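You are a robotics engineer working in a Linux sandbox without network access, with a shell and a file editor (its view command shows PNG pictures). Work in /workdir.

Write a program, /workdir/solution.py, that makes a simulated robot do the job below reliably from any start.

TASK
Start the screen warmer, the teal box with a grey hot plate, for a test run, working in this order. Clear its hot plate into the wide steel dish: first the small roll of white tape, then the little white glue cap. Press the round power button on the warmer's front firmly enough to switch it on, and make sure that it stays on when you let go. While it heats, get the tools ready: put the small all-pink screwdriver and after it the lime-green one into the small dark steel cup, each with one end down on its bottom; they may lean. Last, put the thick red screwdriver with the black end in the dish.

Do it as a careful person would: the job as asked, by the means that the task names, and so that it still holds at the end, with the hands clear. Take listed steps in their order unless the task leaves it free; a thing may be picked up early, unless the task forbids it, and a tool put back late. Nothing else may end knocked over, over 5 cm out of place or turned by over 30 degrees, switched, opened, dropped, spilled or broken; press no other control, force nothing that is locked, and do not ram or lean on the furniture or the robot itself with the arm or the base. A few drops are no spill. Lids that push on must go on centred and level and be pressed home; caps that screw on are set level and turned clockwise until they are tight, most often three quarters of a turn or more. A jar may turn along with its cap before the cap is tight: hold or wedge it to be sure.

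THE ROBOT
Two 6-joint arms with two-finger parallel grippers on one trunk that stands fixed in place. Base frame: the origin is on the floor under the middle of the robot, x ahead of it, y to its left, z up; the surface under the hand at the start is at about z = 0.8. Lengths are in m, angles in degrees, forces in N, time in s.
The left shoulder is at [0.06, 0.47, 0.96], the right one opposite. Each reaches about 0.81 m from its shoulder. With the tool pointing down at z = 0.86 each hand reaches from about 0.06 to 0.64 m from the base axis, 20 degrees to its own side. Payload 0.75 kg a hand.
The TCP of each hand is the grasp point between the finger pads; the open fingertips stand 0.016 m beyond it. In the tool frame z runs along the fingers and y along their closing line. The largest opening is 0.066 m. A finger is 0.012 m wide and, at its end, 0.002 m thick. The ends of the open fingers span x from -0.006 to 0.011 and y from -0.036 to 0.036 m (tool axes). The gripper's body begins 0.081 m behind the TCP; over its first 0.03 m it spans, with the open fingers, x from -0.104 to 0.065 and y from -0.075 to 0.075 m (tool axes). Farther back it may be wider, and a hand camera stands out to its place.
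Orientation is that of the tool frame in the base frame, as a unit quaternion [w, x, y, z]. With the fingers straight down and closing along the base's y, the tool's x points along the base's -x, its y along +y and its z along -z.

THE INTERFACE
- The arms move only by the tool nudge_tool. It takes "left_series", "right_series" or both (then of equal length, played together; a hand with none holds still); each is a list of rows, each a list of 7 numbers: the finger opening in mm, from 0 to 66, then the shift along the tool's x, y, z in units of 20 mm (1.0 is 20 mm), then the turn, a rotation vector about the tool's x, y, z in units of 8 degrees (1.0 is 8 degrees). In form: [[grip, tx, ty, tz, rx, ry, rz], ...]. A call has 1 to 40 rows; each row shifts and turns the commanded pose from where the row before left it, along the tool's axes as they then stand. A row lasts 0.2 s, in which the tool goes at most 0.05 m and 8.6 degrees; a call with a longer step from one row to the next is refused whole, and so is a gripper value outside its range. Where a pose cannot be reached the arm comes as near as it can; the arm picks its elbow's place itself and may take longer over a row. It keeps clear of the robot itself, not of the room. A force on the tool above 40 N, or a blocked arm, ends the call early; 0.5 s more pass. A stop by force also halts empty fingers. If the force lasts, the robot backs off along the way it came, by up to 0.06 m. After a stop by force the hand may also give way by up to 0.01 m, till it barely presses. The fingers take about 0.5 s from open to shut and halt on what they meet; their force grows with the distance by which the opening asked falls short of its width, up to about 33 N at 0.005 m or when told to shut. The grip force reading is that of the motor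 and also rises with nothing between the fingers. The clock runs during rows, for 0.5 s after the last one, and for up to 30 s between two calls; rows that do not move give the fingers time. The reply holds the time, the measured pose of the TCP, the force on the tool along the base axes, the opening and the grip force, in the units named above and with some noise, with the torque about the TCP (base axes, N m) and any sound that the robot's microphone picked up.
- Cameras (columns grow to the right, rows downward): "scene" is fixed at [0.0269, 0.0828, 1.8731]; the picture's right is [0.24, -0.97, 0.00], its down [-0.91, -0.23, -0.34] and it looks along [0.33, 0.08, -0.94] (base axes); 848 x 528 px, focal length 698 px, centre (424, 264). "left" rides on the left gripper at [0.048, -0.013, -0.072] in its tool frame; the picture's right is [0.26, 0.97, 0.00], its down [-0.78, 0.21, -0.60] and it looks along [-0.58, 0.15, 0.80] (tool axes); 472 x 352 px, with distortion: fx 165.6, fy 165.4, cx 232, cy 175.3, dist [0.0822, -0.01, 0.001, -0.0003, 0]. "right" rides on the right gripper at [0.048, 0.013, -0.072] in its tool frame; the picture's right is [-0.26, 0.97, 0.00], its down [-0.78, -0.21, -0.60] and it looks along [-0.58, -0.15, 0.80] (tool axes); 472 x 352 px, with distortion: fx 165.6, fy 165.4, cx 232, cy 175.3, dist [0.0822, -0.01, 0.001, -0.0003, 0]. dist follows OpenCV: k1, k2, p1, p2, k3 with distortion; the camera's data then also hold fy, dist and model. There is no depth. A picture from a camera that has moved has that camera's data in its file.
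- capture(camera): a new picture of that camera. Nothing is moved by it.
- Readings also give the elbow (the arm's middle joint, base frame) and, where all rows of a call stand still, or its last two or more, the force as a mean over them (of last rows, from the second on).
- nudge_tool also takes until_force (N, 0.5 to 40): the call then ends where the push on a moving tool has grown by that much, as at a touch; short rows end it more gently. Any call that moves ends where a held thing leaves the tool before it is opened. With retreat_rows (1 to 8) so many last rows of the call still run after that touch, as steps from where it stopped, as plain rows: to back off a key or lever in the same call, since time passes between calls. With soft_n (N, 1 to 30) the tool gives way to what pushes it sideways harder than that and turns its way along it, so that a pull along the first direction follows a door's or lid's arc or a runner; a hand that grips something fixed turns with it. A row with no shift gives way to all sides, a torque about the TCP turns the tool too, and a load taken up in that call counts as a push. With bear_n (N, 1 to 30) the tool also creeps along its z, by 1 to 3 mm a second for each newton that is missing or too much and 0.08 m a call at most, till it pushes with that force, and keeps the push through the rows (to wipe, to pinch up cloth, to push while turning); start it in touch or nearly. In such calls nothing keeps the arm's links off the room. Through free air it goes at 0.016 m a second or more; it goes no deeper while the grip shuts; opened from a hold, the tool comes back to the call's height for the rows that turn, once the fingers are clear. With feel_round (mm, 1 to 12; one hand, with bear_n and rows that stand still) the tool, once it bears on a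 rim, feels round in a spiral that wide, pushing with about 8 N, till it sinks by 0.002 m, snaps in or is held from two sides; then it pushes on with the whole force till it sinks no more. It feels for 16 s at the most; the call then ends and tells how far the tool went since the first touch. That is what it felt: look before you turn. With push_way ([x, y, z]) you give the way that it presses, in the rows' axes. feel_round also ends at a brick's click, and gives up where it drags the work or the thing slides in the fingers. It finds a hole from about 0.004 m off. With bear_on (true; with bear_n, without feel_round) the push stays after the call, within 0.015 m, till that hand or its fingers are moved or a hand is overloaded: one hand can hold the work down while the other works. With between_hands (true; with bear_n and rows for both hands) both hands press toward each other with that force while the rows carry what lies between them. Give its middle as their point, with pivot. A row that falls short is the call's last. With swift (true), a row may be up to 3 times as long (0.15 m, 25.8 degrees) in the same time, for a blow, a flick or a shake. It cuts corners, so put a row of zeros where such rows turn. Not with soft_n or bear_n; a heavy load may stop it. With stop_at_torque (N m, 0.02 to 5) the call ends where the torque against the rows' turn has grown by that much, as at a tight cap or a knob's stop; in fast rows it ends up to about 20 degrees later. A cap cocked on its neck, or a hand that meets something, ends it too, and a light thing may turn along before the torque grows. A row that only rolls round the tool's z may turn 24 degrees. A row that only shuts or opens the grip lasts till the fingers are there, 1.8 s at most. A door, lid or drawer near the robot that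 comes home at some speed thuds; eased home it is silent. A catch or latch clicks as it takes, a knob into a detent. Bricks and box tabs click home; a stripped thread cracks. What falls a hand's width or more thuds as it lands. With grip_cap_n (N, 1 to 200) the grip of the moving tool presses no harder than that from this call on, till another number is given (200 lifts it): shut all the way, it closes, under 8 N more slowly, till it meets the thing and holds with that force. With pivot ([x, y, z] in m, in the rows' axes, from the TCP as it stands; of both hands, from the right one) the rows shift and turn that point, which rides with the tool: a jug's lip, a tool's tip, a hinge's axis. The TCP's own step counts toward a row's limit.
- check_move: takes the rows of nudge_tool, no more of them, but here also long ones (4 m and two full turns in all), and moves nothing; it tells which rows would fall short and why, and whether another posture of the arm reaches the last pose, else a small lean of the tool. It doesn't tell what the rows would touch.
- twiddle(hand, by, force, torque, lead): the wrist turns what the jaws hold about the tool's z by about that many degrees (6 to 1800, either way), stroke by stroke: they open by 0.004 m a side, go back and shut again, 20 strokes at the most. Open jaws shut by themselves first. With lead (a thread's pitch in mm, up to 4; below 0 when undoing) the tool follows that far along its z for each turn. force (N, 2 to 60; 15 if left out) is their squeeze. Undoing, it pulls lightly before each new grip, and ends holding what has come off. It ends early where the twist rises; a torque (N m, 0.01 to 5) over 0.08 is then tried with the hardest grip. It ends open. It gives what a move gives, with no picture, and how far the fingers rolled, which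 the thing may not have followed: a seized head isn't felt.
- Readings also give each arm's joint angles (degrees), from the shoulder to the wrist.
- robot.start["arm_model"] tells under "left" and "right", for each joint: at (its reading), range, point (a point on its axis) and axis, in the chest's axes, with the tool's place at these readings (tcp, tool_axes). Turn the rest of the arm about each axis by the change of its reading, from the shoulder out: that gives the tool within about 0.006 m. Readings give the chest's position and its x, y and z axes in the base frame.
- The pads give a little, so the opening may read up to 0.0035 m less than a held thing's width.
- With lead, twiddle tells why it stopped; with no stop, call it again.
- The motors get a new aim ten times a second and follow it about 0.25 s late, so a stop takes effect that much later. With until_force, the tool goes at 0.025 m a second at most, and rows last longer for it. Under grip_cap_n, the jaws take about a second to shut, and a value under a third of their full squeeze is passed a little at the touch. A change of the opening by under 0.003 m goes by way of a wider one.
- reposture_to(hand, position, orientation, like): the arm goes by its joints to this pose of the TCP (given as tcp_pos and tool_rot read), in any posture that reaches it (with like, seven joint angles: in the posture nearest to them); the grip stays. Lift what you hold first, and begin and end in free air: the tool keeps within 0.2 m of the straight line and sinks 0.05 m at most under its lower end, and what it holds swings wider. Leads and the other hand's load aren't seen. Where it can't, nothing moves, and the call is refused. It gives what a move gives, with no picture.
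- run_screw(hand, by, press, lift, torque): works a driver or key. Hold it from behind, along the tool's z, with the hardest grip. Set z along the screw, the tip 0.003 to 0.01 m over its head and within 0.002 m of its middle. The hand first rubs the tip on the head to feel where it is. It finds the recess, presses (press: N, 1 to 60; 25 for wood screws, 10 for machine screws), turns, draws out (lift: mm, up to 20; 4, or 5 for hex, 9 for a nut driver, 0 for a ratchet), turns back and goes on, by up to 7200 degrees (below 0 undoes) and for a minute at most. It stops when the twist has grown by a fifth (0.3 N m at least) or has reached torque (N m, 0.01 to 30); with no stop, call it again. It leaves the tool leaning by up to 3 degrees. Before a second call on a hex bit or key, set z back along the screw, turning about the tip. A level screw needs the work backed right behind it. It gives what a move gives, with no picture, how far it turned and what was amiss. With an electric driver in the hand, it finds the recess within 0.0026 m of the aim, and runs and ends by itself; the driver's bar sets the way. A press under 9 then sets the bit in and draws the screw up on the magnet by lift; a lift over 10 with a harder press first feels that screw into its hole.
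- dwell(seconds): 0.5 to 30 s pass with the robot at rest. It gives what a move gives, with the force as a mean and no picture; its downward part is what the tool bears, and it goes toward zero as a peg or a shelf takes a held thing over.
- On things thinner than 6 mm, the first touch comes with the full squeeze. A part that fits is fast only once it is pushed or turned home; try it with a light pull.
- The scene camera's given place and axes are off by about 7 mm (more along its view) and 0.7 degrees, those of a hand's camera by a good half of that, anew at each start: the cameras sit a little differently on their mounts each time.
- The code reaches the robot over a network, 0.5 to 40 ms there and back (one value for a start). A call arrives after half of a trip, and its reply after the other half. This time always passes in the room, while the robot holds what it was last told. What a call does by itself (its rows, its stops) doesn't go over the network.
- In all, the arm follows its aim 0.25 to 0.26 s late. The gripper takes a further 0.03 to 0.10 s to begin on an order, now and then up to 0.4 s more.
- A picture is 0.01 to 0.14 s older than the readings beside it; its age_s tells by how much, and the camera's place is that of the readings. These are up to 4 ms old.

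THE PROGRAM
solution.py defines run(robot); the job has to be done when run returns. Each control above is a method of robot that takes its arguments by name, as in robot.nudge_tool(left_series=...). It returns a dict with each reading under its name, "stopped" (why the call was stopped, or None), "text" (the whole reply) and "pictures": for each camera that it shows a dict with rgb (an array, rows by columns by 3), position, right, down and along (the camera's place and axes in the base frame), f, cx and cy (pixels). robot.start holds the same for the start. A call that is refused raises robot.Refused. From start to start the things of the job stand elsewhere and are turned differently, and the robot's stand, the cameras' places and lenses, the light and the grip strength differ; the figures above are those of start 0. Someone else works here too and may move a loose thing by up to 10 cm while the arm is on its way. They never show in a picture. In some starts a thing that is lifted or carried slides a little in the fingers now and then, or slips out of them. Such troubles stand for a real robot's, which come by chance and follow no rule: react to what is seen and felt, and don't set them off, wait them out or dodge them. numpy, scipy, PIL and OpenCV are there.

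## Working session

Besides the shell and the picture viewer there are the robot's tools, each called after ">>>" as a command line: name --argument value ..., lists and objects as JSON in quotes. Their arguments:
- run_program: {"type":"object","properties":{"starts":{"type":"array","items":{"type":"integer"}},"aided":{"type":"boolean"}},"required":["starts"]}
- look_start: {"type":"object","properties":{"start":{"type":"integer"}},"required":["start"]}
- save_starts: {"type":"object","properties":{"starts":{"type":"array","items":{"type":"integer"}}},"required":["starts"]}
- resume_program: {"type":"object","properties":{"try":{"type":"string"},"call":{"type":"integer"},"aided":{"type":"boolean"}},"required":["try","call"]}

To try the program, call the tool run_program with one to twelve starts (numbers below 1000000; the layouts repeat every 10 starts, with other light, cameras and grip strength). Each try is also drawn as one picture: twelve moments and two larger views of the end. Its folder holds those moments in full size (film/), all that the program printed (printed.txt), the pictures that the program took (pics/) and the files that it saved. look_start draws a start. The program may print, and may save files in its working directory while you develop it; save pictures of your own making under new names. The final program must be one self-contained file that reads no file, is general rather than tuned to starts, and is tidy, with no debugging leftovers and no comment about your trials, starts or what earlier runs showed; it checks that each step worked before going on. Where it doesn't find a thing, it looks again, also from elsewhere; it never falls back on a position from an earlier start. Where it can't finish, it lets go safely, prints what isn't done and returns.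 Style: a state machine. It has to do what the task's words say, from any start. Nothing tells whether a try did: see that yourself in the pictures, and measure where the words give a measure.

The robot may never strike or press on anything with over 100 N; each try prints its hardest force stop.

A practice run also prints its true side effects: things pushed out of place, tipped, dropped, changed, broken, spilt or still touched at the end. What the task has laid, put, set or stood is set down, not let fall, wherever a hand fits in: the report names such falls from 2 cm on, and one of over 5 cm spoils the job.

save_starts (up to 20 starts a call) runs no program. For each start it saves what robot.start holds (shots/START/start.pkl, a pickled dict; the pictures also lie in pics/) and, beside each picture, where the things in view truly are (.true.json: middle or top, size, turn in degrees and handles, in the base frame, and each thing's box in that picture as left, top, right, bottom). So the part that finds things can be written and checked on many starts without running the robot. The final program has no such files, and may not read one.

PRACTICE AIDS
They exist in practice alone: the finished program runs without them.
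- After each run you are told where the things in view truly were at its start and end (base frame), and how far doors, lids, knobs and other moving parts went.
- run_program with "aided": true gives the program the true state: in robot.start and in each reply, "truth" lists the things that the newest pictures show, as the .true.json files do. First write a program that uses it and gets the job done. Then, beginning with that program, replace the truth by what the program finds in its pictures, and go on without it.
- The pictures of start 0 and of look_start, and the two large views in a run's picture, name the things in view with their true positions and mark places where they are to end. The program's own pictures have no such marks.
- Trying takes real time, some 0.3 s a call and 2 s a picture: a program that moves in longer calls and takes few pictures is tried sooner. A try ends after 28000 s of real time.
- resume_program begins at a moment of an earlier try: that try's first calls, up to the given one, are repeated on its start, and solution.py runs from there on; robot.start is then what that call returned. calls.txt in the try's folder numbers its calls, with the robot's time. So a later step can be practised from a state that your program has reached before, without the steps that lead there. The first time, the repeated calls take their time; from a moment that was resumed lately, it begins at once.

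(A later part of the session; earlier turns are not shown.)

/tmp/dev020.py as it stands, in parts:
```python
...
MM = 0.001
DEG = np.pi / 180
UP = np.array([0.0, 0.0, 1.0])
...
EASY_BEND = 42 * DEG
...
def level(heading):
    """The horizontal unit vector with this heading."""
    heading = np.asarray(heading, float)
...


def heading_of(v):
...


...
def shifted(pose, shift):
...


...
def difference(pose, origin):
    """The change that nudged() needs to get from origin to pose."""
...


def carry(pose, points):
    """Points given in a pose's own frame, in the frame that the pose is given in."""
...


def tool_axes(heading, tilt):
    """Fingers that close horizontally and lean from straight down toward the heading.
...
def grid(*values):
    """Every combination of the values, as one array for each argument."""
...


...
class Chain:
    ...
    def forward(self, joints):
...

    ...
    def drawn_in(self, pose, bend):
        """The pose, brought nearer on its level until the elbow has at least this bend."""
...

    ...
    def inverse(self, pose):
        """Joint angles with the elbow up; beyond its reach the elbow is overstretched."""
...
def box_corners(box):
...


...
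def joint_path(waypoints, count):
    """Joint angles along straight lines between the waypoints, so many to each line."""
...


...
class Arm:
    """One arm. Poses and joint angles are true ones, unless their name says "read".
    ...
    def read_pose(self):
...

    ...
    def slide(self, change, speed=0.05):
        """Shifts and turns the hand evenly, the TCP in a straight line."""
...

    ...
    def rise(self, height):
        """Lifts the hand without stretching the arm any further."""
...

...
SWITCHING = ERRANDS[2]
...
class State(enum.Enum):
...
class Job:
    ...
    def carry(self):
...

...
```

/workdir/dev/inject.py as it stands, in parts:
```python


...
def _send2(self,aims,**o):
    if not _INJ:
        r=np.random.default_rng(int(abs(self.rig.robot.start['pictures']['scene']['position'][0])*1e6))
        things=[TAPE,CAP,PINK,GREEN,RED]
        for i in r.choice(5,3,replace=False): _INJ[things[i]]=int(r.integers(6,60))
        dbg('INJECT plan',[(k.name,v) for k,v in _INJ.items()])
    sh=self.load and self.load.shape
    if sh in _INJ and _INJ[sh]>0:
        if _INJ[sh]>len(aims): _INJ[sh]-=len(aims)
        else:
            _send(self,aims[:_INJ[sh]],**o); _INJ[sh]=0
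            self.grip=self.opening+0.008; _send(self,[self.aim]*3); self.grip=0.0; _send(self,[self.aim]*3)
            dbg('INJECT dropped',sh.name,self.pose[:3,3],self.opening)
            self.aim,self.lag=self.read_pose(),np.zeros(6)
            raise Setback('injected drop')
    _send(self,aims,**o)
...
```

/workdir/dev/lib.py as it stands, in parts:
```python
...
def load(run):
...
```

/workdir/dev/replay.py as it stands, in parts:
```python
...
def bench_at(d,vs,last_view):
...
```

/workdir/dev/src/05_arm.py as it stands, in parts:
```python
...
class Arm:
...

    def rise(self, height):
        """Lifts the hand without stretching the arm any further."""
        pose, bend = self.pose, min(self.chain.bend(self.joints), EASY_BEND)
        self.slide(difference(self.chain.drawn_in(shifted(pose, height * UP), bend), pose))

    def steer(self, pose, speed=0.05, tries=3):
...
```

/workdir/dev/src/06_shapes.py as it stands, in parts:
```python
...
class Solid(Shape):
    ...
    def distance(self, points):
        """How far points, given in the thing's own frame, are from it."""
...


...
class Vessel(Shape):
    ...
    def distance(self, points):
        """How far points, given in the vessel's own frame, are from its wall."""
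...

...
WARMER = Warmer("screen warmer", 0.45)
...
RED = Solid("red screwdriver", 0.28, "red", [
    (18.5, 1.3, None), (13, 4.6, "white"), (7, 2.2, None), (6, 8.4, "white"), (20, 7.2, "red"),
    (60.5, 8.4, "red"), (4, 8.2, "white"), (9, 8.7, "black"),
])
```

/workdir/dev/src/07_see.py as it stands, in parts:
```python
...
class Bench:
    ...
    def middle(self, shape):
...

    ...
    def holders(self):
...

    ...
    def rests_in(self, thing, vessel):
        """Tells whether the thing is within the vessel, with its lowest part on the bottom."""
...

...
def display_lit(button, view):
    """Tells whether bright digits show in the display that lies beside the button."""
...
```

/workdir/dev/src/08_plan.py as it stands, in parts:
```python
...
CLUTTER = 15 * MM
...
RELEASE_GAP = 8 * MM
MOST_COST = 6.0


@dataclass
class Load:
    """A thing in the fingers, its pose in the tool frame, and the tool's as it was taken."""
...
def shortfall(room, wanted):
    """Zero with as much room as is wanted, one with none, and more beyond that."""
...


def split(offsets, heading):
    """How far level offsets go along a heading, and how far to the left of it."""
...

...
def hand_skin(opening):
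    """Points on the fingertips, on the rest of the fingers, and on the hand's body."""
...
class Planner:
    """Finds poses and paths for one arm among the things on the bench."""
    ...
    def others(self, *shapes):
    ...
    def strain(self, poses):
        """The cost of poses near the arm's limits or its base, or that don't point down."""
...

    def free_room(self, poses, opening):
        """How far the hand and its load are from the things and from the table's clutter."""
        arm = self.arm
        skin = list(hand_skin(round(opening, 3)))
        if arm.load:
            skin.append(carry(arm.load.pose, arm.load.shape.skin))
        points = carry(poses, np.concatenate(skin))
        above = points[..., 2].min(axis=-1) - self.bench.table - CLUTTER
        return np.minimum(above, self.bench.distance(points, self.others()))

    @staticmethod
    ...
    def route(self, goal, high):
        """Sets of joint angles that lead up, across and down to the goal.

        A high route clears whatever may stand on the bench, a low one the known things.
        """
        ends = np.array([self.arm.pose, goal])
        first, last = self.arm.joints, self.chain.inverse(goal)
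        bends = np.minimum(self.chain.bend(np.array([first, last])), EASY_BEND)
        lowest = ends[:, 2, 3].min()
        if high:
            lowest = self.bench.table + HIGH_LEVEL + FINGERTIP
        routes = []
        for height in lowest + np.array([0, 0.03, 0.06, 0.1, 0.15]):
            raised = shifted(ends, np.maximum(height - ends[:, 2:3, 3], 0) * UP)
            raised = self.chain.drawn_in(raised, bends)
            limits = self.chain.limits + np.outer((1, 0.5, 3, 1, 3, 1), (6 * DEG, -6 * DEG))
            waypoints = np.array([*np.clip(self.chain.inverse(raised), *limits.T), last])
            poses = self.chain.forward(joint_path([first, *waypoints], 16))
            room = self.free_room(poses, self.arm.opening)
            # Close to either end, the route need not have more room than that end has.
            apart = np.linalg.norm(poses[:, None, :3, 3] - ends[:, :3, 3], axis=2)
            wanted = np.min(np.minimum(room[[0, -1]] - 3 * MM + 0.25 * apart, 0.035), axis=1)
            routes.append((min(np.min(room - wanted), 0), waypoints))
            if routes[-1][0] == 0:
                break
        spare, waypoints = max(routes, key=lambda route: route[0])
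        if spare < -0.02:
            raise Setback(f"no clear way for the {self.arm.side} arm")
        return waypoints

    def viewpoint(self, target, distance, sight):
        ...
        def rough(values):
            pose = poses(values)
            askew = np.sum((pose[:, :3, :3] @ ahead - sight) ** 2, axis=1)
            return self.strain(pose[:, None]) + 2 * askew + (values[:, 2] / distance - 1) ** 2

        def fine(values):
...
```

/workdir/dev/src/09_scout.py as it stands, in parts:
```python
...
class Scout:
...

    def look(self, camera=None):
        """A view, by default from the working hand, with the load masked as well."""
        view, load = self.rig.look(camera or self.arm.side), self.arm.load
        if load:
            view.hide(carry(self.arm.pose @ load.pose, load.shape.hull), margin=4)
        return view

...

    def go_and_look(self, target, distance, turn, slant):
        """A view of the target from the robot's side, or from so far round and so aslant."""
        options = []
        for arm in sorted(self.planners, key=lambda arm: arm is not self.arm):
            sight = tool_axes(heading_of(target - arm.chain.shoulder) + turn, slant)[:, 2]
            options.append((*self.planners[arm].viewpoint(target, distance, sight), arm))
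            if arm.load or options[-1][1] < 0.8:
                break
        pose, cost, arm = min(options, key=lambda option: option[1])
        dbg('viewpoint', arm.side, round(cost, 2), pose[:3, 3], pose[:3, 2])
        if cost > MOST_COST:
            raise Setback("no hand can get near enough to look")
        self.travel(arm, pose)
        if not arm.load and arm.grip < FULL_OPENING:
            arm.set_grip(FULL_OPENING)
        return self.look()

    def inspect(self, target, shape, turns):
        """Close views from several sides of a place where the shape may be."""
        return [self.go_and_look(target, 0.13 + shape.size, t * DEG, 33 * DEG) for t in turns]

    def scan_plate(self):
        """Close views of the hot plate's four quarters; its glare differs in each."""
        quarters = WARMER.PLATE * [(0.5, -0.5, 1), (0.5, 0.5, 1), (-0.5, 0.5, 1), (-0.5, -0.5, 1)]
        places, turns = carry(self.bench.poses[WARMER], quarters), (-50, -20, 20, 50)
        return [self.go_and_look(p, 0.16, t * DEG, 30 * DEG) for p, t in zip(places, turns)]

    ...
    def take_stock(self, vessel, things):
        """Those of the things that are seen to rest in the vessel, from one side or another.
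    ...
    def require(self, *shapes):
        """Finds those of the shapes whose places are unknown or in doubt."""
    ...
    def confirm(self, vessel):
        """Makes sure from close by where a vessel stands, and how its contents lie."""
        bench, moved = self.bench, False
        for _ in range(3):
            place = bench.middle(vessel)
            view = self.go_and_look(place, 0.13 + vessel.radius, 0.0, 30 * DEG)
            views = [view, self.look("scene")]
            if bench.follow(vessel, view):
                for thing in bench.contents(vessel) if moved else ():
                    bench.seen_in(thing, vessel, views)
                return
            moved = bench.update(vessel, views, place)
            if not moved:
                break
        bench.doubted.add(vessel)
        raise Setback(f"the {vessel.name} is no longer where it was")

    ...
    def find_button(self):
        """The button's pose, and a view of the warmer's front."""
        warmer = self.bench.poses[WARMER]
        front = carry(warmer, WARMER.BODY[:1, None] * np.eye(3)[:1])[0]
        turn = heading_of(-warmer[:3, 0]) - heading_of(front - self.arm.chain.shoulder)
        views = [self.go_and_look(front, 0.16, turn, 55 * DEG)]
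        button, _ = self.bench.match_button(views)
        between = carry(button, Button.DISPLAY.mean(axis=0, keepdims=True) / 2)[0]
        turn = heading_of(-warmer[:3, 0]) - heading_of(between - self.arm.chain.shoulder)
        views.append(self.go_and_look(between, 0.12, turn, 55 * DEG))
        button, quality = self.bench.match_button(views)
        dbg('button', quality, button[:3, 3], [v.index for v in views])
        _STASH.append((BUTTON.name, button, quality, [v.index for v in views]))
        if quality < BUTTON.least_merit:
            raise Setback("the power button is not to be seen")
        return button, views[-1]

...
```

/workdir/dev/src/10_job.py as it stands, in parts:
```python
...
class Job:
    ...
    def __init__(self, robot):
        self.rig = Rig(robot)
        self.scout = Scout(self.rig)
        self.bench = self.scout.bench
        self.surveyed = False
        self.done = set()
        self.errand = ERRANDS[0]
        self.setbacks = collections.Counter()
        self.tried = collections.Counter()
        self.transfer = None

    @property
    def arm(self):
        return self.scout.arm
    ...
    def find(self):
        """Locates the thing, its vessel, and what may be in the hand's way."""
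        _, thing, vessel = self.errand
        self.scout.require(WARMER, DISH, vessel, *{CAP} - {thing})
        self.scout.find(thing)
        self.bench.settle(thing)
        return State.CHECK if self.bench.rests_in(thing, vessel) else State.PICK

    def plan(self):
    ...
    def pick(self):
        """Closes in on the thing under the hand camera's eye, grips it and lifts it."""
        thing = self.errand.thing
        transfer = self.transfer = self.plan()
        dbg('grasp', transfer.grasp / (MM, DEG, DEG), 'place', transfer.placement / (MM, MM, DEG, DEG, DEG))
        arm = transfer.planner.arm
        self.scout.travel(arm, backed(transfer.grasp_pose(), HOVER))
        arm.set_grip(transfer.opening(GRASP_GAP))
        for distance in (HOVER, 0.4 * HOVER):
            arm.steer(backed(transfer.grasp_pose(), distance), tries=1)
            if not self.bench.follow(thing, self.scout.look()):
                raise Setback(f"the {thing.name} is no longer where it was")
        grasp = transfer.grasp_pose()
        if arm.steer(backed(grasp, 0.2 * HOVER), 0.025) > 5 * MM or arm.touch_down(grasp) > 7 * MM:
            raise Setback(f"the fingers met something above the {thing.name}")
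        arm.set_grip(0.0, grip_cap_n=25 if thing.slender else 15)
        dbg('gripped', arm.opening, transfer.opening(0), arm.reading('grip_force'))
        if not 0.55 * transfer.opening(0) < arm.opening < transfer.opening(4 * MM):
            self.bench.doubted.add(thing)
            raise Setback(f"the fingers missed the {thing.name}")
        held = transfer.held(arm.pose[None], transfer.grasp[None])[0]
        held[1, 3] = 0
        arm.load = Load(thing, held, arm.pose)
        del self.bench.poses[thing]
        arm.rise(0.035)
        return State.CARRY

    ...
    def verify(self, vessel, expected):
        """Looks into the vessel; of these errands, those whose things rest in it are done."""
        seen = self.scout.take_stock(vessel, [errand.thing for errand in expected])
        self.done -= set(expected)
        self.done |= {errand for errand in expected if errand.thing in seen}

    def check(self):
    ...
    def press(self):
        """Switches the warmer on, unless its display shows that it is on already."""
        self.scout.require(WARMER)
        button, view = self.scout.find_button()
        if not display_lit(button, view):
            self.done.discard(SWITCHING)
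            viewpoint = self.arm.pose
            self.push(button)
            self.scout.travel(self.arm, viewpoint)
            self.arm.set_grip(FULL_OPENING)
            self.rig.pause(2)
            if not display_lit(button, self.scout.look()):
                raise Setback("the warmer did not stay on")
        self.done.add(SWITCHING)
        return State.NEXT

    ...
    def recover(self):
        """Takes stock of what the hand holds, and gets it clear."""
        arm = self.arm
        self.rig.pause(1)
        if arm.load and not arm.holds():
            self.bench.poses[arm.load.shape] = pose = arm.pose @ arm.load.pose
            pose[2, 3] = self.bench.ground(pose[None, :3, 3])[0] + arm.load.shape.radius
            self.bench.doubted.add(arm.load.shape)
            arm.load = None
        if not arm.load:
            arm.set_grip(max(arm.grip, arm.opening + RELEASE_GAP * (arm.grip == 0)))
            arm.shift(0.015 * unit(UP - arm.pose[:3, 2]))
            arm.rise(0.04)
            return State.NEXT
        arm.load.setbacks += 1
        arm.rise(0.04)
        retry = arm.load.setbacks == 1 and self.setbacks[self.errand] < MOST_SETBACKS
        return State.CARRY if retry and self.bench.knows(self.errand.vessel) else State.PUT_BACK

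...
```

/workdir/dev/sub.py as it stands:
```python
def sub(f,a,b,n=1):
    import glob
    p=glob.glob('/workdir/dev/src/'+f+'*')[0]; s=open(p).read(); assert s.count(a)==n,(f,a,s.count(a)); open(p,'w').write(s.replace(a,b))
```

```bash
cd /workdir && python3 dev/lag.py 023_start271 1 470 2>&1 | grep ' r ' | sed 's/dcmd.*lag/lag/' | awk 'NR<4 || NR%6==0 || $1>445' | cut -c1-110; grep -E 'moved right' runs/023_start271/dbg.txt | awk -F'[][ ]' '$2<470' | tail -14 | cut -c1-140; python3 - <<'E'
import pickle
d=pickle.load(open('/workdir/runs/023_start271/log.pkl','rb'))
import collections
C=collections.Counter()
for n,k,r in d['calls']:
    for l in r['text'].split('\n'):
        if not any(l.startswith(p) for p in ('clock','left_','right_','chest','left joints','right joints')): C[''.join(c for c in l if not c.isdigit())[:150]]+=1
for l,c in C.most_common(12): print(c,l)
E
```

```text
4 r 15.3 lag [  1.60  -0.03  -0.92  -1.56   0.02   1.19] dz 5.0
6 r 18.5 lag [  1.16  -0.18  -0.75  -1.43  -0.29   1.06] dz 4.9
8 r 22.1 lag [  1.65  -0.73  -0.89  -1.19   0.34   1.58] dz 7.8
14 r 38.4 lag [  0.59  -0.43  -0.12  -0.91   0.30   0.68] dz 4.0
193 r 443.8 lag [  0.40   0.34  -0.08  -0.98  -0.04   0.59] dz -2.8
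201 r 453.1 lag [  0.02   0.54   0.41  -1.02  -0.58   0.92] dz -6.9
212 r 475.7 lag [  0.02   0.51   0.66  -0.49  -0.65   0.20] dz -10.5
218 r 484.3 lag [  0.09  -0.58  -0.12  -0.34  -0.35   0.14] dz 7.7
224 r 497.9 lag [  0.08  -0.10   0.21  -0.32  -0.31   0.17] dz 0.5
235 r 533.9 lag [ -0.06   0.74  -0.45  -0.28   0.03   0.24] dz -5.7
416 r 940.3 lag [  0.84  -0.66  -0.71  -1.15   0.60   0.69] dz 8.2
444 r 1021.9 lag [  0.32  -2.94  -1.18  -1.64   0.40   0.77] dz 38.8
447 r 1028.4 lag [  0.37  -0.63  -1.39  -1.74   0.88   0.18] dz 16.7
449 r 1037.4 lag [  0.31  -3.18  -1.25  -1.88   0.60   0.92] dz 44.8
450 r 1040.7 lag [  0.27  -3.31  -1.24  -1.94   0.38   0.80] dz 45.9
454 r 1043.7 lag [  0.39  -2.18  -0.90  -2.24   0.29   1.04] dz 29.9
455 r 1044.8 lag [  0.34  -2.16  -0.90  -1.97   0.24   0.87] dz 30.0
456 r 1046.0 lag [  0.31  -3.66  -0.18  -1.86   0.04   0.65] dz 42.6
457 r 1048.3 lag [  0.45  -3.48  -1.16  -1.99   0.04   1.16] dz 46.9
458 r 1057.1 lag [  0.48   0.23  -0.82  -0.98   0.37  -0.37] dz 3.6
459 r 1062.4 lag [  0.03   0.74  -0.21   0.02  -0.27  -0.13] dz -6.3
461 r 1071.2 lag [  0.16  -1.35  -0.28  -0.69  -0.02   0.89] dz 14.2
462 r 1073.1 lag [  0.23   0.74   0.26  -0.38  -0.41   0.01] dz -9.6
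465 r 1078.5 lag [  0.25   0.99  -0.56  -0.85   0.07   0.22] dz -6.0
467 r 1083.0 lag [  0.12   0.97  -0.31  -0.75   0.21   0.19] dz -8.9
470 r 1090.4 lag [  1.45  -2.09  -0.64  -1.21   0.63   1.47] dz 11.9
[414 937s] moved right [ 0.4406 -0.2925  1.03  ] [ 2.1451 -7.1202 -2.8128 -0.2154  0.6989 -0.164 ]
[416 940s] moved right [ 0.4063 -0.27    1.03  ] [-0.4058 -0.9593 -0.4166 -0.0888  0.1648 -0.111 ]
[418 948s] moved right [ 0.3357 -0.2386  1.05  ] [ 0.1336  0.2259 -3.3493 -0.13    0.537   0.1046]
[420 951s] moved right [ 0.4276 -0.1023  1.02  ] [ 1.9288 -1.9643  3.6834  0.3229 -0.4551 -0.4119]
[422 954s] moved right [ 0.3008 -0.126   1.03  ] [-0.946   0.579  -1.3171  0.0489  0.8223  0.7209]
[424 961s] moved right [ 0.1613 -0.6875  1.08  ] [ 1.2582  4.3494  9.2383 -2.4368 -0.4575 -0.273 ]
[442 1017s] moved right [ 0.6205 -0.7253  0.8862] [ -7.9225 -13.3808  -2.0613  -0.6754   1.6523  -0.1949]
[444 1022s] moved right [ 0.6113 -0.7814  0.9155] [ 3.5015 -1.4852  9.7178 -0.2604 -1.2968 -0.5879]
[447 1028s] moved right [ 0.6291 -0.8497  0.9036] [-3.6418  0.4435 -5.6574  0.4583  1.021  -0.0317]
[450 1041s] moved right [ 0.6047 -0.8766  0.922 ] [ 1.1073 -1.7096  5.0738 -0.7673 -0.589  -0.3234]
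[459 1062s] moved right [0.3479 0.0575 0.903 ] [ -0.2886  -4.3886 -26.0237  -2.4013   2.5487   0.0354]
[462 1073s] moved right [ 0.4449 -0.0303  0.9267] [-3.3478  0.2599 -3.8274 -0.6673  0.2579  0.0813]
[465 1078s] moved right [ 0.453  -0.0053  0.9157] [ 1.4008 -2.8169 -1.9878 -0.764   0.0044 -0.2044]
[467 1083s] moved right [ 0.474  -0.0283  0.9169] [ 0.8896  1.2431  3.2084  0.282  -0.1927 -0.2327]
398 taken
3 heard: thud
1 heard: click
```

```bash
cd /workdir && python3 - <<'E'
exec(open('dev/sub.py').read())
# --- routes
sub('08','''    def free_room(self, poses, opening):
        """How far the hand and its load are from the things and from the table's clutter."""
        arm = self.arm
        skin = list(hand_skin(round(opening, 3)))
        if arm.load:
            skin.append(carry(arm.load.pose, arm.load.shape.skin))
        points = carry(poses, np.concatenate(skin))
        above = points[..., 2].min(axis=-1) - self.bench.table - CLUTTER
        return np.minimum(above, self.bench.distance(points, self.others()))
''','''    def skin(self, opening):
        """Points on the hand and on its load, in the tool frame."""
        load, parts = self.arm.load, hand_skin(round(opening, 3))
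        return np.concatenate([*parts, carry(load.pose, load.shape.skin)] if load else parts)

    def free_room(self, poses, opening):
        """How far the hand and its load are from the things and from the table's clutter."""
        points = carry(poses, self.skin(opening))
        above = points[..., 2].min(axis=-1) - self.bench.table - CLUTTER
        return np.minimum(above, self.bench.distance(points, self.others()))

    def way_up(self, height):
        """A shift that lifts the hand so high, aslant if that takes it away from a neighbour."""
        headings, slopes = grid(np.arange(0, 360, 30) * DEG, (0.0, 0.5, 1.0))
        ways = height * (UP + slopes[:, None] * level(headings))
        poses = shifted(self.arm.pose, np.linspace(0.25, 2, 8)[:, None] * ways[:, None])
        room = self.bench.distance(carry(poses, self.skin(self.arm.opening)), self.others())
        return ways[np.argmin(shortfall(room, 0.015).mean(axis=1) + 0.15 * slopes)]

    def risk(self, poses):
        """The room that is lacking along a way, summed over how far the hand sweeps sideways.

        Close to either end, the way need not have more room than that end has.
        """
        room = self.free_room(poses, self.arm.opening)
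        steps = np.diff(carry(poses, box_corners([(-0.04, 0.04)] * 3)), axis=0)
        gone = np.cumsum(np.linalg.norm(steps, axis=2).max(axis=1))
        wanted = np.minimum(room[0] + 0.25 * gone, room[-1] + 0.25 * (gone[-1] - gone)) - 3 * MM
        lacking = np.maximum(np.minimum(wanted, 0.035) - room[1:], 0)
        return lacking @ np.linalg.norm(steps * (1, 1, 0.1), axis=2).max(axis=1)
''')
sub('08','''            poses = self.chain.forward(joint_path([first, *waypoints], 16))
            room = self.free_room(poses, self.arm.opening)
            # Close to either end, the route need not have more room than that end has.
            apart = np.linalg.norm(poses[:, None, :3, 3] - ends[:, :3, 3], axis=2)
            wanted = np.min(np.minimum(room[[0, -1]] - 3 * MM + 0.25 * apart, 0.035), axis=1)
            routes.append((min(np.min(room - wanted), 0), waypoints))
            if routes[-1][0] == 0:
                break
        spare, waypoints = max(routes, key=lambda route: route[0])
        if spare < -0.02:
''','''            risk = self.risk(self.chain.forward(joint_path([first, *waypoints], 32)))
            routes.append((risk, waypoints))
            if risk < SLIGHT_RISK:
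                break
        risk, waypoints = min(routes, key=lambda route: route[0])
        dbg('route', np.round([r[0] / MM**2 for r in routes]), bool(self.arm.load))
        if risk > MOST_RISK:
''')
sub('08','''MOST_COST = 6.0
''','''MOST_COST = 6.0
SLIGHT_RISK = 2 * MM * 0.02
MOST_RISK = 20 * MM * 0.1
''')
sub('05','''    def rise(self, height):
        """Lifts the hand without stretching the arm any further."""
        pose, bend = self.pose, min(self.chain.bend(self.joints), EASY_BEND)
        self.slide(difference(self.chain.drawn_in(shifted(pose, height * UP), bend), pose))
''','''    def rise(self, way):
        """Lifts the hand this way, but without stretching the arm any further."""
        pose, bend = self.pose, min(self.chain.bend(self.joints), EASY_BEND)
        self.slide(difference(self.chain.drawn_in(shifted(pose, way), bend), pose))
''')
sub('09','''    def look(self, camera=None):''','''    def lift(self):
        """Raises the working hand off what is under and beside it."""
        way = self.planners[self.arm].way_up(0.035)
        dbg('lift', way / MM)
        self.arm.rise(way)

    def look(self, camera=None):''')
sub('10','arm.rise(0.035)','self.scout.lift()')
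sub('10','arm.rise(0.04)','self.scout.lift()',2)
# --- a load stays over the bench
sub('08','''            return self.strain(pose[:, None]) + 2 * askew + (values[:, 2] / distance - 1) ** 2
''','''            cost = self.strain(pose[:, None]) + 2 * askew + (values[:, 2] / distance - 1) ** 2
            if self.arm.load:
                # Nearer the robot than the things stand, it could slip past the bench's edge.
                front = min(self.bench.middle(holder)[0] for holder in self.bench.holders())
                cost += shortfall(pose[:, 0, 3] - front + 0.03, 0.04)
            return cost
''')
# --- the warmer's front is looked at square on, whichever arm does it
sub('09','''    def go_and_look(self, target, distance, turn, slant):
        """A view of the target from the robot's side, or from so far round and so aslant."""
        options = []
        for arm in sorted(self.planners, key=lambda arm: arm is not self.arm):
            sight = tool_axes(heading_of(target - arm.chain.shoulder) + turn, slant)[:, 2]
''','''    def go_and_look(self, target, distance, slant, turn=0.0, toward=None):
        """A view of the target, aslant, and toward a given direction or from the arm's side."""
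        options = []
        for arm in sorted(self.planners, key=lambda arm: arm is not self.arm):
            heading = heading_of(target - arm.chain.shoulder if toward is None else toward)
            sight = tool_axes(heading + turn, slant)[:, 2]
''')
sub('09','0.13 + shape.size, t * DEG, 33 * DEG)','0.13 + shape.size, 33 * DEG, t * DEG)')
sub('09','(p, 0.16, t * DEG, 30 * DEG)','(p, 0.16, 30 * DEG, t * DEG)')
sub('09','0.13 + vessel.radius, 0.0, 30 * DEG)','0.13 + vessel.radius, 30 * DEG)')
sub('09','''        turn = heading_of(-warmer[:3, 0]) - heading_of(front - self.arm.chain.shoulder)
        views = [self.go_and_look(front, 0.16, turn, 55 * DEG)]
''','''        views = [self.go_and_look(front, 0.16, 55 * DEG, toward=-warmer[:3, 0])]
''')
sub('09','''        turn = heading_of(-warmer[:3, 0]) - heading_of(between - self.arm.chain.shoulder)
        views.append(self.go_and_look(between, 0.12, turn, 55 * DEG))
''','''        views.append(self.go_and_look(between, 0.12, 55 * DEG, toward=-warmer[:3, 0]))
''')
# --- only what is seen counts as done
sub('10','''        seen = self.scout.take_stock(vessel, [errand.thing for errand in expected])
        self.done -= set(expected)
''','''        self.done -= set(expected)
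        seen = self.scout.take_stock(vessel, [errand.thing for errand in expected])
''')
sub('10','''        self.scout.require(WARMER)
        button, view = self.scout.find_button()
        if not display_lit(button, view):
            self.done.discard(SWITCHING)
''','''        self.done.discard(SWITCHING)
        self.scout.require(WARMER)
        button, view = self.scout.find_button()
        if not display_lit(button, view):
''')
# --- what fell into its vessel is set down properly
sub('10','''        self.transfer = None

''','''        self.transfer = None
        self.slipped_from = {}

''')
sub('10','''        """Locates the thing, its vessel, and what may be in the hand's way."""
''','''        """Locates the thing, its vessel, and what may be in the hand's way.

        A thing that has dropped into its vessel is taken up again, to be set down properly.
        """
''')
sub('10','''        return State.CHECK if self.bench.rests_in(thing, vessel) else State.PICK
''','''        fall = self.slipped_from.pop(thing, 0.0) - self.bench.middle(thing)[2]
        return State.CHECK if self.bench.rests_in(thing, vessel) and fall < 0.03 else State.PICK
''')
sub('10','''            self.bench.poses[arm.load.shape] = pose = arm.pose @ arm.load.pose
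''','''            self.bench.poses[arm.load.shape] = pose = arm.pose @ arm.load.pose
            self.slipped_from[arm.load.shape] = pose[2, 3]
''')
s=open('dev/inject.py').read().replace("            self.aim,self.lag=self.read_pose(),np.zeros(6)\n",""); open('dev/inject.py','w').write(s)
E
cat > dev/t19.py <<'E'
exec(open('/workdir/dev/replay.py').read())
def dbg(*a): print(*a)
d,vs,rig=load('023_start271')
B=bench_at(d,vs,111)
v=vs[111]; rig.readings=v.readings; arm=rig.arms['left']
world=[p for n,p,q,i in d['stash'] if q==-2 and i==[111]][0]
arm.load=Load(RED,np.linalg.inv(arm.pose)@world,arm.pose); del B.poses[RED]
P=Planner(arm,B)
rig.readings=d['calls'][355][2]; goal=arm.pose; rig.readings=v.readings
W=P.route(goal,False); print(arm.chain.forward(W)[:,:3,3])
rig.readings=d['calls'][351][2]; w=P.way_up(0.035); print('way up',w/MM)
p0=shifted(arm.pose,w); Arm.pose=property(lambda s:p0); Arm.joints=property(lambda s:s.chain.inverse(p0))
W=P.route(goal,False); print(arm.chain.forward(W)[:,:3,3])
poses=arm.chain.forward(joint_path([arm.joints,*W],8)); print((P.free_room(poses,arm.opening)*1000).round())
E
python3 dev/t19.py
```

```text
route [4746. 5274. 5895.  644.  124.] True
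[[0.4448 0.1356 0.9992]
 [0.5092 0.0439 0.9992]
 [0.5101 0.0432 0.9122]]
way up [17.5    30.3109 35.    ]
route [6305. 5731. 5612.  208.  169.] True
[[0.4638 0.1617 1.0032]
 [0.5079 0.0448 1.0032]
 [0.5101 0.0432 0.9122]]
[ 19.  18.  10.  17.  32.  49. 100. 100. 100. 100. 100. 100. 100. 100. 100. 100. 100.  55.  48.  41.  36.  34.  33.  35.  36.]
```

```bash
cd /workdir && ls dev dev/src && wc -l dev/src/*.py && cat dev/build.sh
```

```text
dev:
base.py
build.sh
cups.py
e1.py
e2.py
e3.py
e4.py
ends.py
evalcal.py
fitplay.py
fric.py
ghost.py
inhand.py
inject.py
inject2.py
lag.py
lib.py
meas.py
mont.py
plot.py
presses.py
pt.py
rec.py
replay.py
sfm.pkl
sfm.py
sfm1.py
sfm2.pkl
sfm2.py
sfm3.py
sfm4.py
show.sh
slides.py
src
src_014
sub.py
sum.sh
t1.py
t10.py
t11.py
t12.py
t13.py
t14.py
t15.py
t16.py
t17.py
t18.py
t19.py
t2.py
t3.py
t4.py
t5.py
t6.py
t7.py
t8.py
t9.py
tab.py
tplan.py
troubles.py
truth.py

dev/src:
01_head.py
02_geom.py
03_view.py
04_calib.py
05_arm.py
06_shapes.py
07_see.py
08_plan.py
09_scout.py
10_job.py
    58 dev/src/01_head.py
   192 dev/src/02_geom.py
   113 dev/src/03_view.py
   197 dev/src/04_calib.py
   228 dev/src/05_arm.py
   277 dev/src/06_shapes.py
   452 dev/src/07_see.py
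   395 dev/src/08_plan.py
   224 dev/src/09_scout.py
   274 dev/src/10_job.py
  2410 total
#!/bin/bash
# usage: build.sh final | build.sh dev [experiment.py]
cd /workdir
if [ "$1" = final ]; then cat dev/src/*.py | grep -v -E '^\s*(dbg\(|dbg_match\(|_STASH\.)' > solution.py
else cat dev/src/*.py $2 dev/rec.py > solution.py; fi
python3 -m py_compile solution.py && wc -l solution.py
```

```bash
cd /workdir && cat dev/src/10_job.py
```

```text
# ----------------------------------------------------------------------------- the job

Errand = collections.namedtuple("Errand", "words thing vessel")
ERRANDS = (
    Errand("put the tape roll in the dish", TAPE, DISH),
    Errand("put the glue cap in the dish", CAP, DISH),
    Errand("switch the warmer on", BUTTON, None),
    Errand("put the pink screwdriver in the cup", PINK, CUP),
    Errand("put the lime-green screwdriver in the cup", GREEN, CUP),
    Errand("put the red screwdriver in the dish", RED, DISH),
)
SWITCHING = ERRANDS[2]
MOST_SETBACKS = 10


class State(enum.Enum):
    SURVEY = enum.auto()
    NEXT = enum.auto()
    FIND = enum.auto()
    PICK = enum.auto()
    CARRY = enum.auto()
    PUT = enum.auto()
    CHECK = enum.auto()
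    PRESS = enum.auto()
    REVIEW = enum.auto()
    RECOVER = enum.auto()
    PUT_BACK = enum.auto()
    FINISH = enum.auto()
    DONE = enum.auto()


class Job:
    """The state machine. Each state is a method of the same name that gives the next one."""

    def __init__(self, robot):
        self.rig = Rig(robot)
        self.scout = Scout(self.rig)
        self.bench = self.scout.bench
        self.surveyed = False
        self.done = set()
        self.errand = ERRANDS[0]
        self.setbacks = collections.Counter()
        self.tried = collections.Counter()
        self.transfer = None
        self.slipped_from = {}

    @property
    def arm(self):
        return self.scout.arm

    def undone(self):
        return [errand for errand in ERRANDS if errand not in self.done]

    def run(self):
        state = State.SURVEY
        while state is not State.DONE and self.setbacks[self.errand] < MOST_SETBACKS + 5:
            dbg('=====', state.name, self.errand.thing.name)
            try:
                state = getattr(self, state.name.lower())()
            except (Setback, self.rig.robot.Refused) as trouble:
                print(f"Setback while trying to {self.errand.words}: {trouble}")
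                dbg('SETBACK', trouble)
                self.setbacks[self.errand] += 1
                state = State.RECOVER
        undone = "; ".join(errand.words for errand in self.undone())
        print(f"Not done: {undone}." if undone else "The job is done.")

    def survey(self):
        self.scout.survey()
        self.surveyed = True
        return State.NEXT

    def next(self):
        """Takes up the first errand that is not done."""
        self.errand = (self.undone() or [self.errand])[0]
        if self.setbacks[self.errand] >= MOST_SETBACKS:
            return State.FINISH
        if not self.surveyed:
            return State.SURVEY
        if not self.undone():
            return State.REVIEW
        self.scout.refresh()
        return State.PRESS if self.errand is SWITCHING else State.FIND

    def find(self):
        """Locates the thing, its vessel, and what may be in the hand's way.

        A thing that has dropped into its vessel is taken up again, to be set down properly.
        """
        _, thing, vessel = self.errand
        self.scout.require(WARMER, DISH, vessel, *{CAP} - {thing})
        self.scout.find(thing)
        self.bench.settle(thing)
        fall = self.slipped_from.pop(thing, 0.0) - self.bench.middle(thing)[2]
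        return State.CHECK if self.bench.rests_in(thing, vessel) and fall < 0.03 else State.PICK

    def plan(self):
        """The easiest transfer that either arm can make; a way not yet tried is preferred."""
        _, thing, vessel = self.errand
        transfers = {
            (thing, planner, flip): Transfer(planner, thing, vessel, flip)
            for planner in self.scout.planners.values() if planner.reaches(thing)
            for flip in (0, 1)
        }
        costs = {way: transfer.plan() for way, transfer in transfers.items()}
        dbg('plans', np.round(list(costs.values()), 2))
        ways = [way for way, cost in costs.items() if cost < MOST_COST]
        if not ways:
            self.bench.doubted.add(thing)
            raise Setback(f"no hand can take the {thing.name} to the {vessel.name}")
        way = min(ways, key=lambda way: costs[way] + 0.2 * self.tried[way] ** 2)
        self.tried[way] += 1
        return transfers[way]

    def pick(self):
        """Closes in on the thing under the hand camera's eye, grips it and lifts it."""
        thing = self.errand.thing
        transfer = self.transfer = self.plan()
        dbg('grasp', transfer.grasp / (MM, DEG, DEG), 'place', transfer.placement / (MM, MM, DEG, DEG, DEG))
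        arm = transfer.planner.arm
        self.scout.travel(arm, backed(transfer.grasp_pose(), HOVER))
        arm.set_grip(transfer.opening(GRASP_GAP))
        for distance in (HOVER, 0.4 * HOVER):
            arm.steer(backed(transfer.grasp_pose(), distance), tries=1)
            if not self.bench.follow(thing, self.scout.look()):
                raise Setback(f"the {thing.name} is no longer where it was")
        grasp = transfer.grasp_pose()
        if arm.steer(backed(grasp, 0.2 * HOVER), 0.025) > 5 * MM or arm.touch_down(grasp) > 7 * MM:
            raise Setback(f"the fingers met something above the {thing.name}")
        arm.set_grip(0.0, grip_cap_n=25 if thing.slender else 15)
        dbg('gripped', arm.opening, transfer.opening(0), arm.reading('grip_force'))
        if not 0.55 * transfer.opening(0) < arm.opening < transfer.opening(4 * MM):
            self.bench.doubted.add(thing)
            raise Setback(f"the fingers missed the {thing.name}")
        held = transfer.held(arm.pose[None], transfer.grasp[None])[0]
        held[1, 3] = 0
        arm.load = Load(thing, held, arm.pose)
        del self.bench.poses[thing]
        self.scout.lift()
        return State.CARRY

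    def carry(self):
        self.scout.check_load()
        self.scout.confirm(self.errand.vessel)
        return State.PUT

    def put(self):
        """Lowers the load onto the vessel's bottom and lets go of it there."""
        arm, transfer, (_, thing, vessel) = self.arm, self.transfer, self.errand
        for _ in range(3):
            cost = transfer.replan(arm.load.pose)
            dbg('replan', round(cost, 2), transfer.placement / (MM, MM, DEG, DEG, DEG))
            if cost > MOST_COST:
                raise Setback(f"there is no room for the {thing.name} in the {vessel.name}")
            self.scout.travel(arm, transfer.stops(arm.load.pose)[3])
            slid = self.scout.check_load()
            if slid < 8 * MM and transfer.placing_cost(arm.load.pose) < cost + 0.5:
                break
        if self.bench.gone(vessel, self.scout.look()):
            raise Setback(f"the {vessel.name} is no longer where it was")
        bottom, low, high, mouth, _, away = transfer.stops(arm.load.pose)
        for stop in (mouth, high, low):
            if arm.steer(stop, 0.03) > 7 * MM:
                raise Setback(f"the {thing.name} met something on its way down")
        arm.touch_down(bottom)
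        self.release(away[:3, 3] - bottom[:3, 3])
        return State.CHECK

    def release(self, way_out):
        """Lets go of the load, gently lest a finger flick its neighbour, and draws back."""
        arm, load = self.arm, self.arm.load
        self.bench.poses[load.shape] = arm.pose @ load.pose
        self.bench.doubted.add(load.shape)
        _STASH.append((load.shape.name, arm.pose @ load.pose, -1, []))
        arm.load = None
        for gap in (RELEASE_GAP / 2, RELEASE_GAP):
            arm.set_grip(self.transfer.opening(gap))
        arm.shift(way_out, 0.03)

    def verify(self, vessel, expected):
        """Looks into the vessel; of these errands, those whose things rest in it are done."""
        self.done -= set(expected)
        seen = self.scout.take_stock(vessel, [errand.thing for errand in expected])
        self.done |= {errand for errand in expected if errand.thing in seen}

    def check(self):
        """Makes sure that the thing is in its vessel, and that the earlier ones still are."""
        vessel = self.errand.vessel
        expected = [e for e in ERRANDS if e.vessel is vessel and e in {self.errand, *self.done}]
        self.verify(vessel, expected)
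        for errand in expected:
            if errand not in self.done:
                raise Setback(f"the {errand.thing.name} is not seen resting in the {vessel.name}")
        return State.NEXT

    def push(self, button):
        """Presses the button in short steps until it clicks, and then right home."""
        arm, inward = self.arm, -button[:3, 2]
        touch, cost = self.scout.planners[arm].press(button)
        if cost > MOST_COST:
            raise Setback("no finger can get at the power button")
        self.scout.travel(arm, shifted(touch, -0.03 * inward))
        arm.set_grip(0.0, grip_cap_n=10)
        for distance in (0.016, 0.006):
            arm.steer(shifted(touch, -distance * inward), 0.03)
        for _ in range(8):
            error = difference(touch, arm.pose)[:3]
            arm.shift((error - inward * (error @ inward)) / 2 + 1.5 * MM * inward)
            dbg('push', difference(arm.pose, touch)[:3] / MM, arm.reading('force'))
            if "click" in str(self.rig.readings.get("heard")):
                break
        arm.shift(3.5 * MM * inward)
        dbg('push home', difference(arm.pose, touch)[:3] / MM, arm.reading('force'))
        arm.shift(-0.035 * inward)

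    def press(self):
        """Switches the warmer on, unless its display shows that it is on already."""
        self.done.discard(SWITCHING)
        self.scout.require(WARMER)
        button, view = self.scout.find_button()
        if not display_lit(button, view):
            viewpoint = self.arm.pose
            self.push(button)
            self.scout.travel(self.arm, viewpoint)
            self.arm.set_grip(FULL_OPENING)
            self.rig.pause(2)
            if not display_lit(button, self.scout.look()):
                raise Setback("the warmer did not stay on")
        self.done.add(SWITCHING)
        return State.NEXT

    def review(self):
        """Makes sure that what was done before the last errand still holds."""
        self.verify(CUP, [errand for errand in ERRANDS if errand.vessel is CUP])
        self.press()
        if self.undone():
            raise Setback("an earlier step no longer holds")
        return State.FINISH

    def recover(self):
        """Takes stock of what the hand holds, and gets it clear."""
        arm = self.arm
        self.rig.pause(1)
        if arm.load and not arm.holds():
            self.bench.poses[arm.load.shape] = pose = arm.pose @ arm.load.pose
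            self.slipped_from[arm.load.shape] = pose[2, 3]
            pose[2, 3] = self.bench.ground(pose[None, :3, 3])[0] + arm.load.shape.radius
            self.bench.doubted.add(arm.load.shape)
            arm.load = None
        if not arm.load:
            arm.set_grip(max(arm.grip, arm.opening + RELEASE_GAP * (arm.grip == 0)))
            arm.shift(0.015 * unit(UP - arm.pose[:3, 2]))
            self.scout.lift()
            return State.NEXT
        arm.load.setbacks += 1
        self.scout.lift()
        retry = arm.load.setbacks == 1 and self.setbacks[self.errand] < MOST_SETBACKS
        return State.CARRY if retry and self.bench.knows(self.errand.vessel) else State.PUT_BACK

    def put_back(self):
        """Sets the load down where it was taken from."""
        arm = self.arm
        self.scout.travel(arm, shifted(arm.load.taken_at, 0.04 * UP))
        arm.touch_down(shifted(arm.load.taken_at, MM * UP))
        self.release(0.04 * unit(UP - arm.pose[:3, 2]))
        return State.NEXT

    def finish(self):
        self.scout.park()
        return State.DONE


def run(robot):
    Job(robot).run()
```

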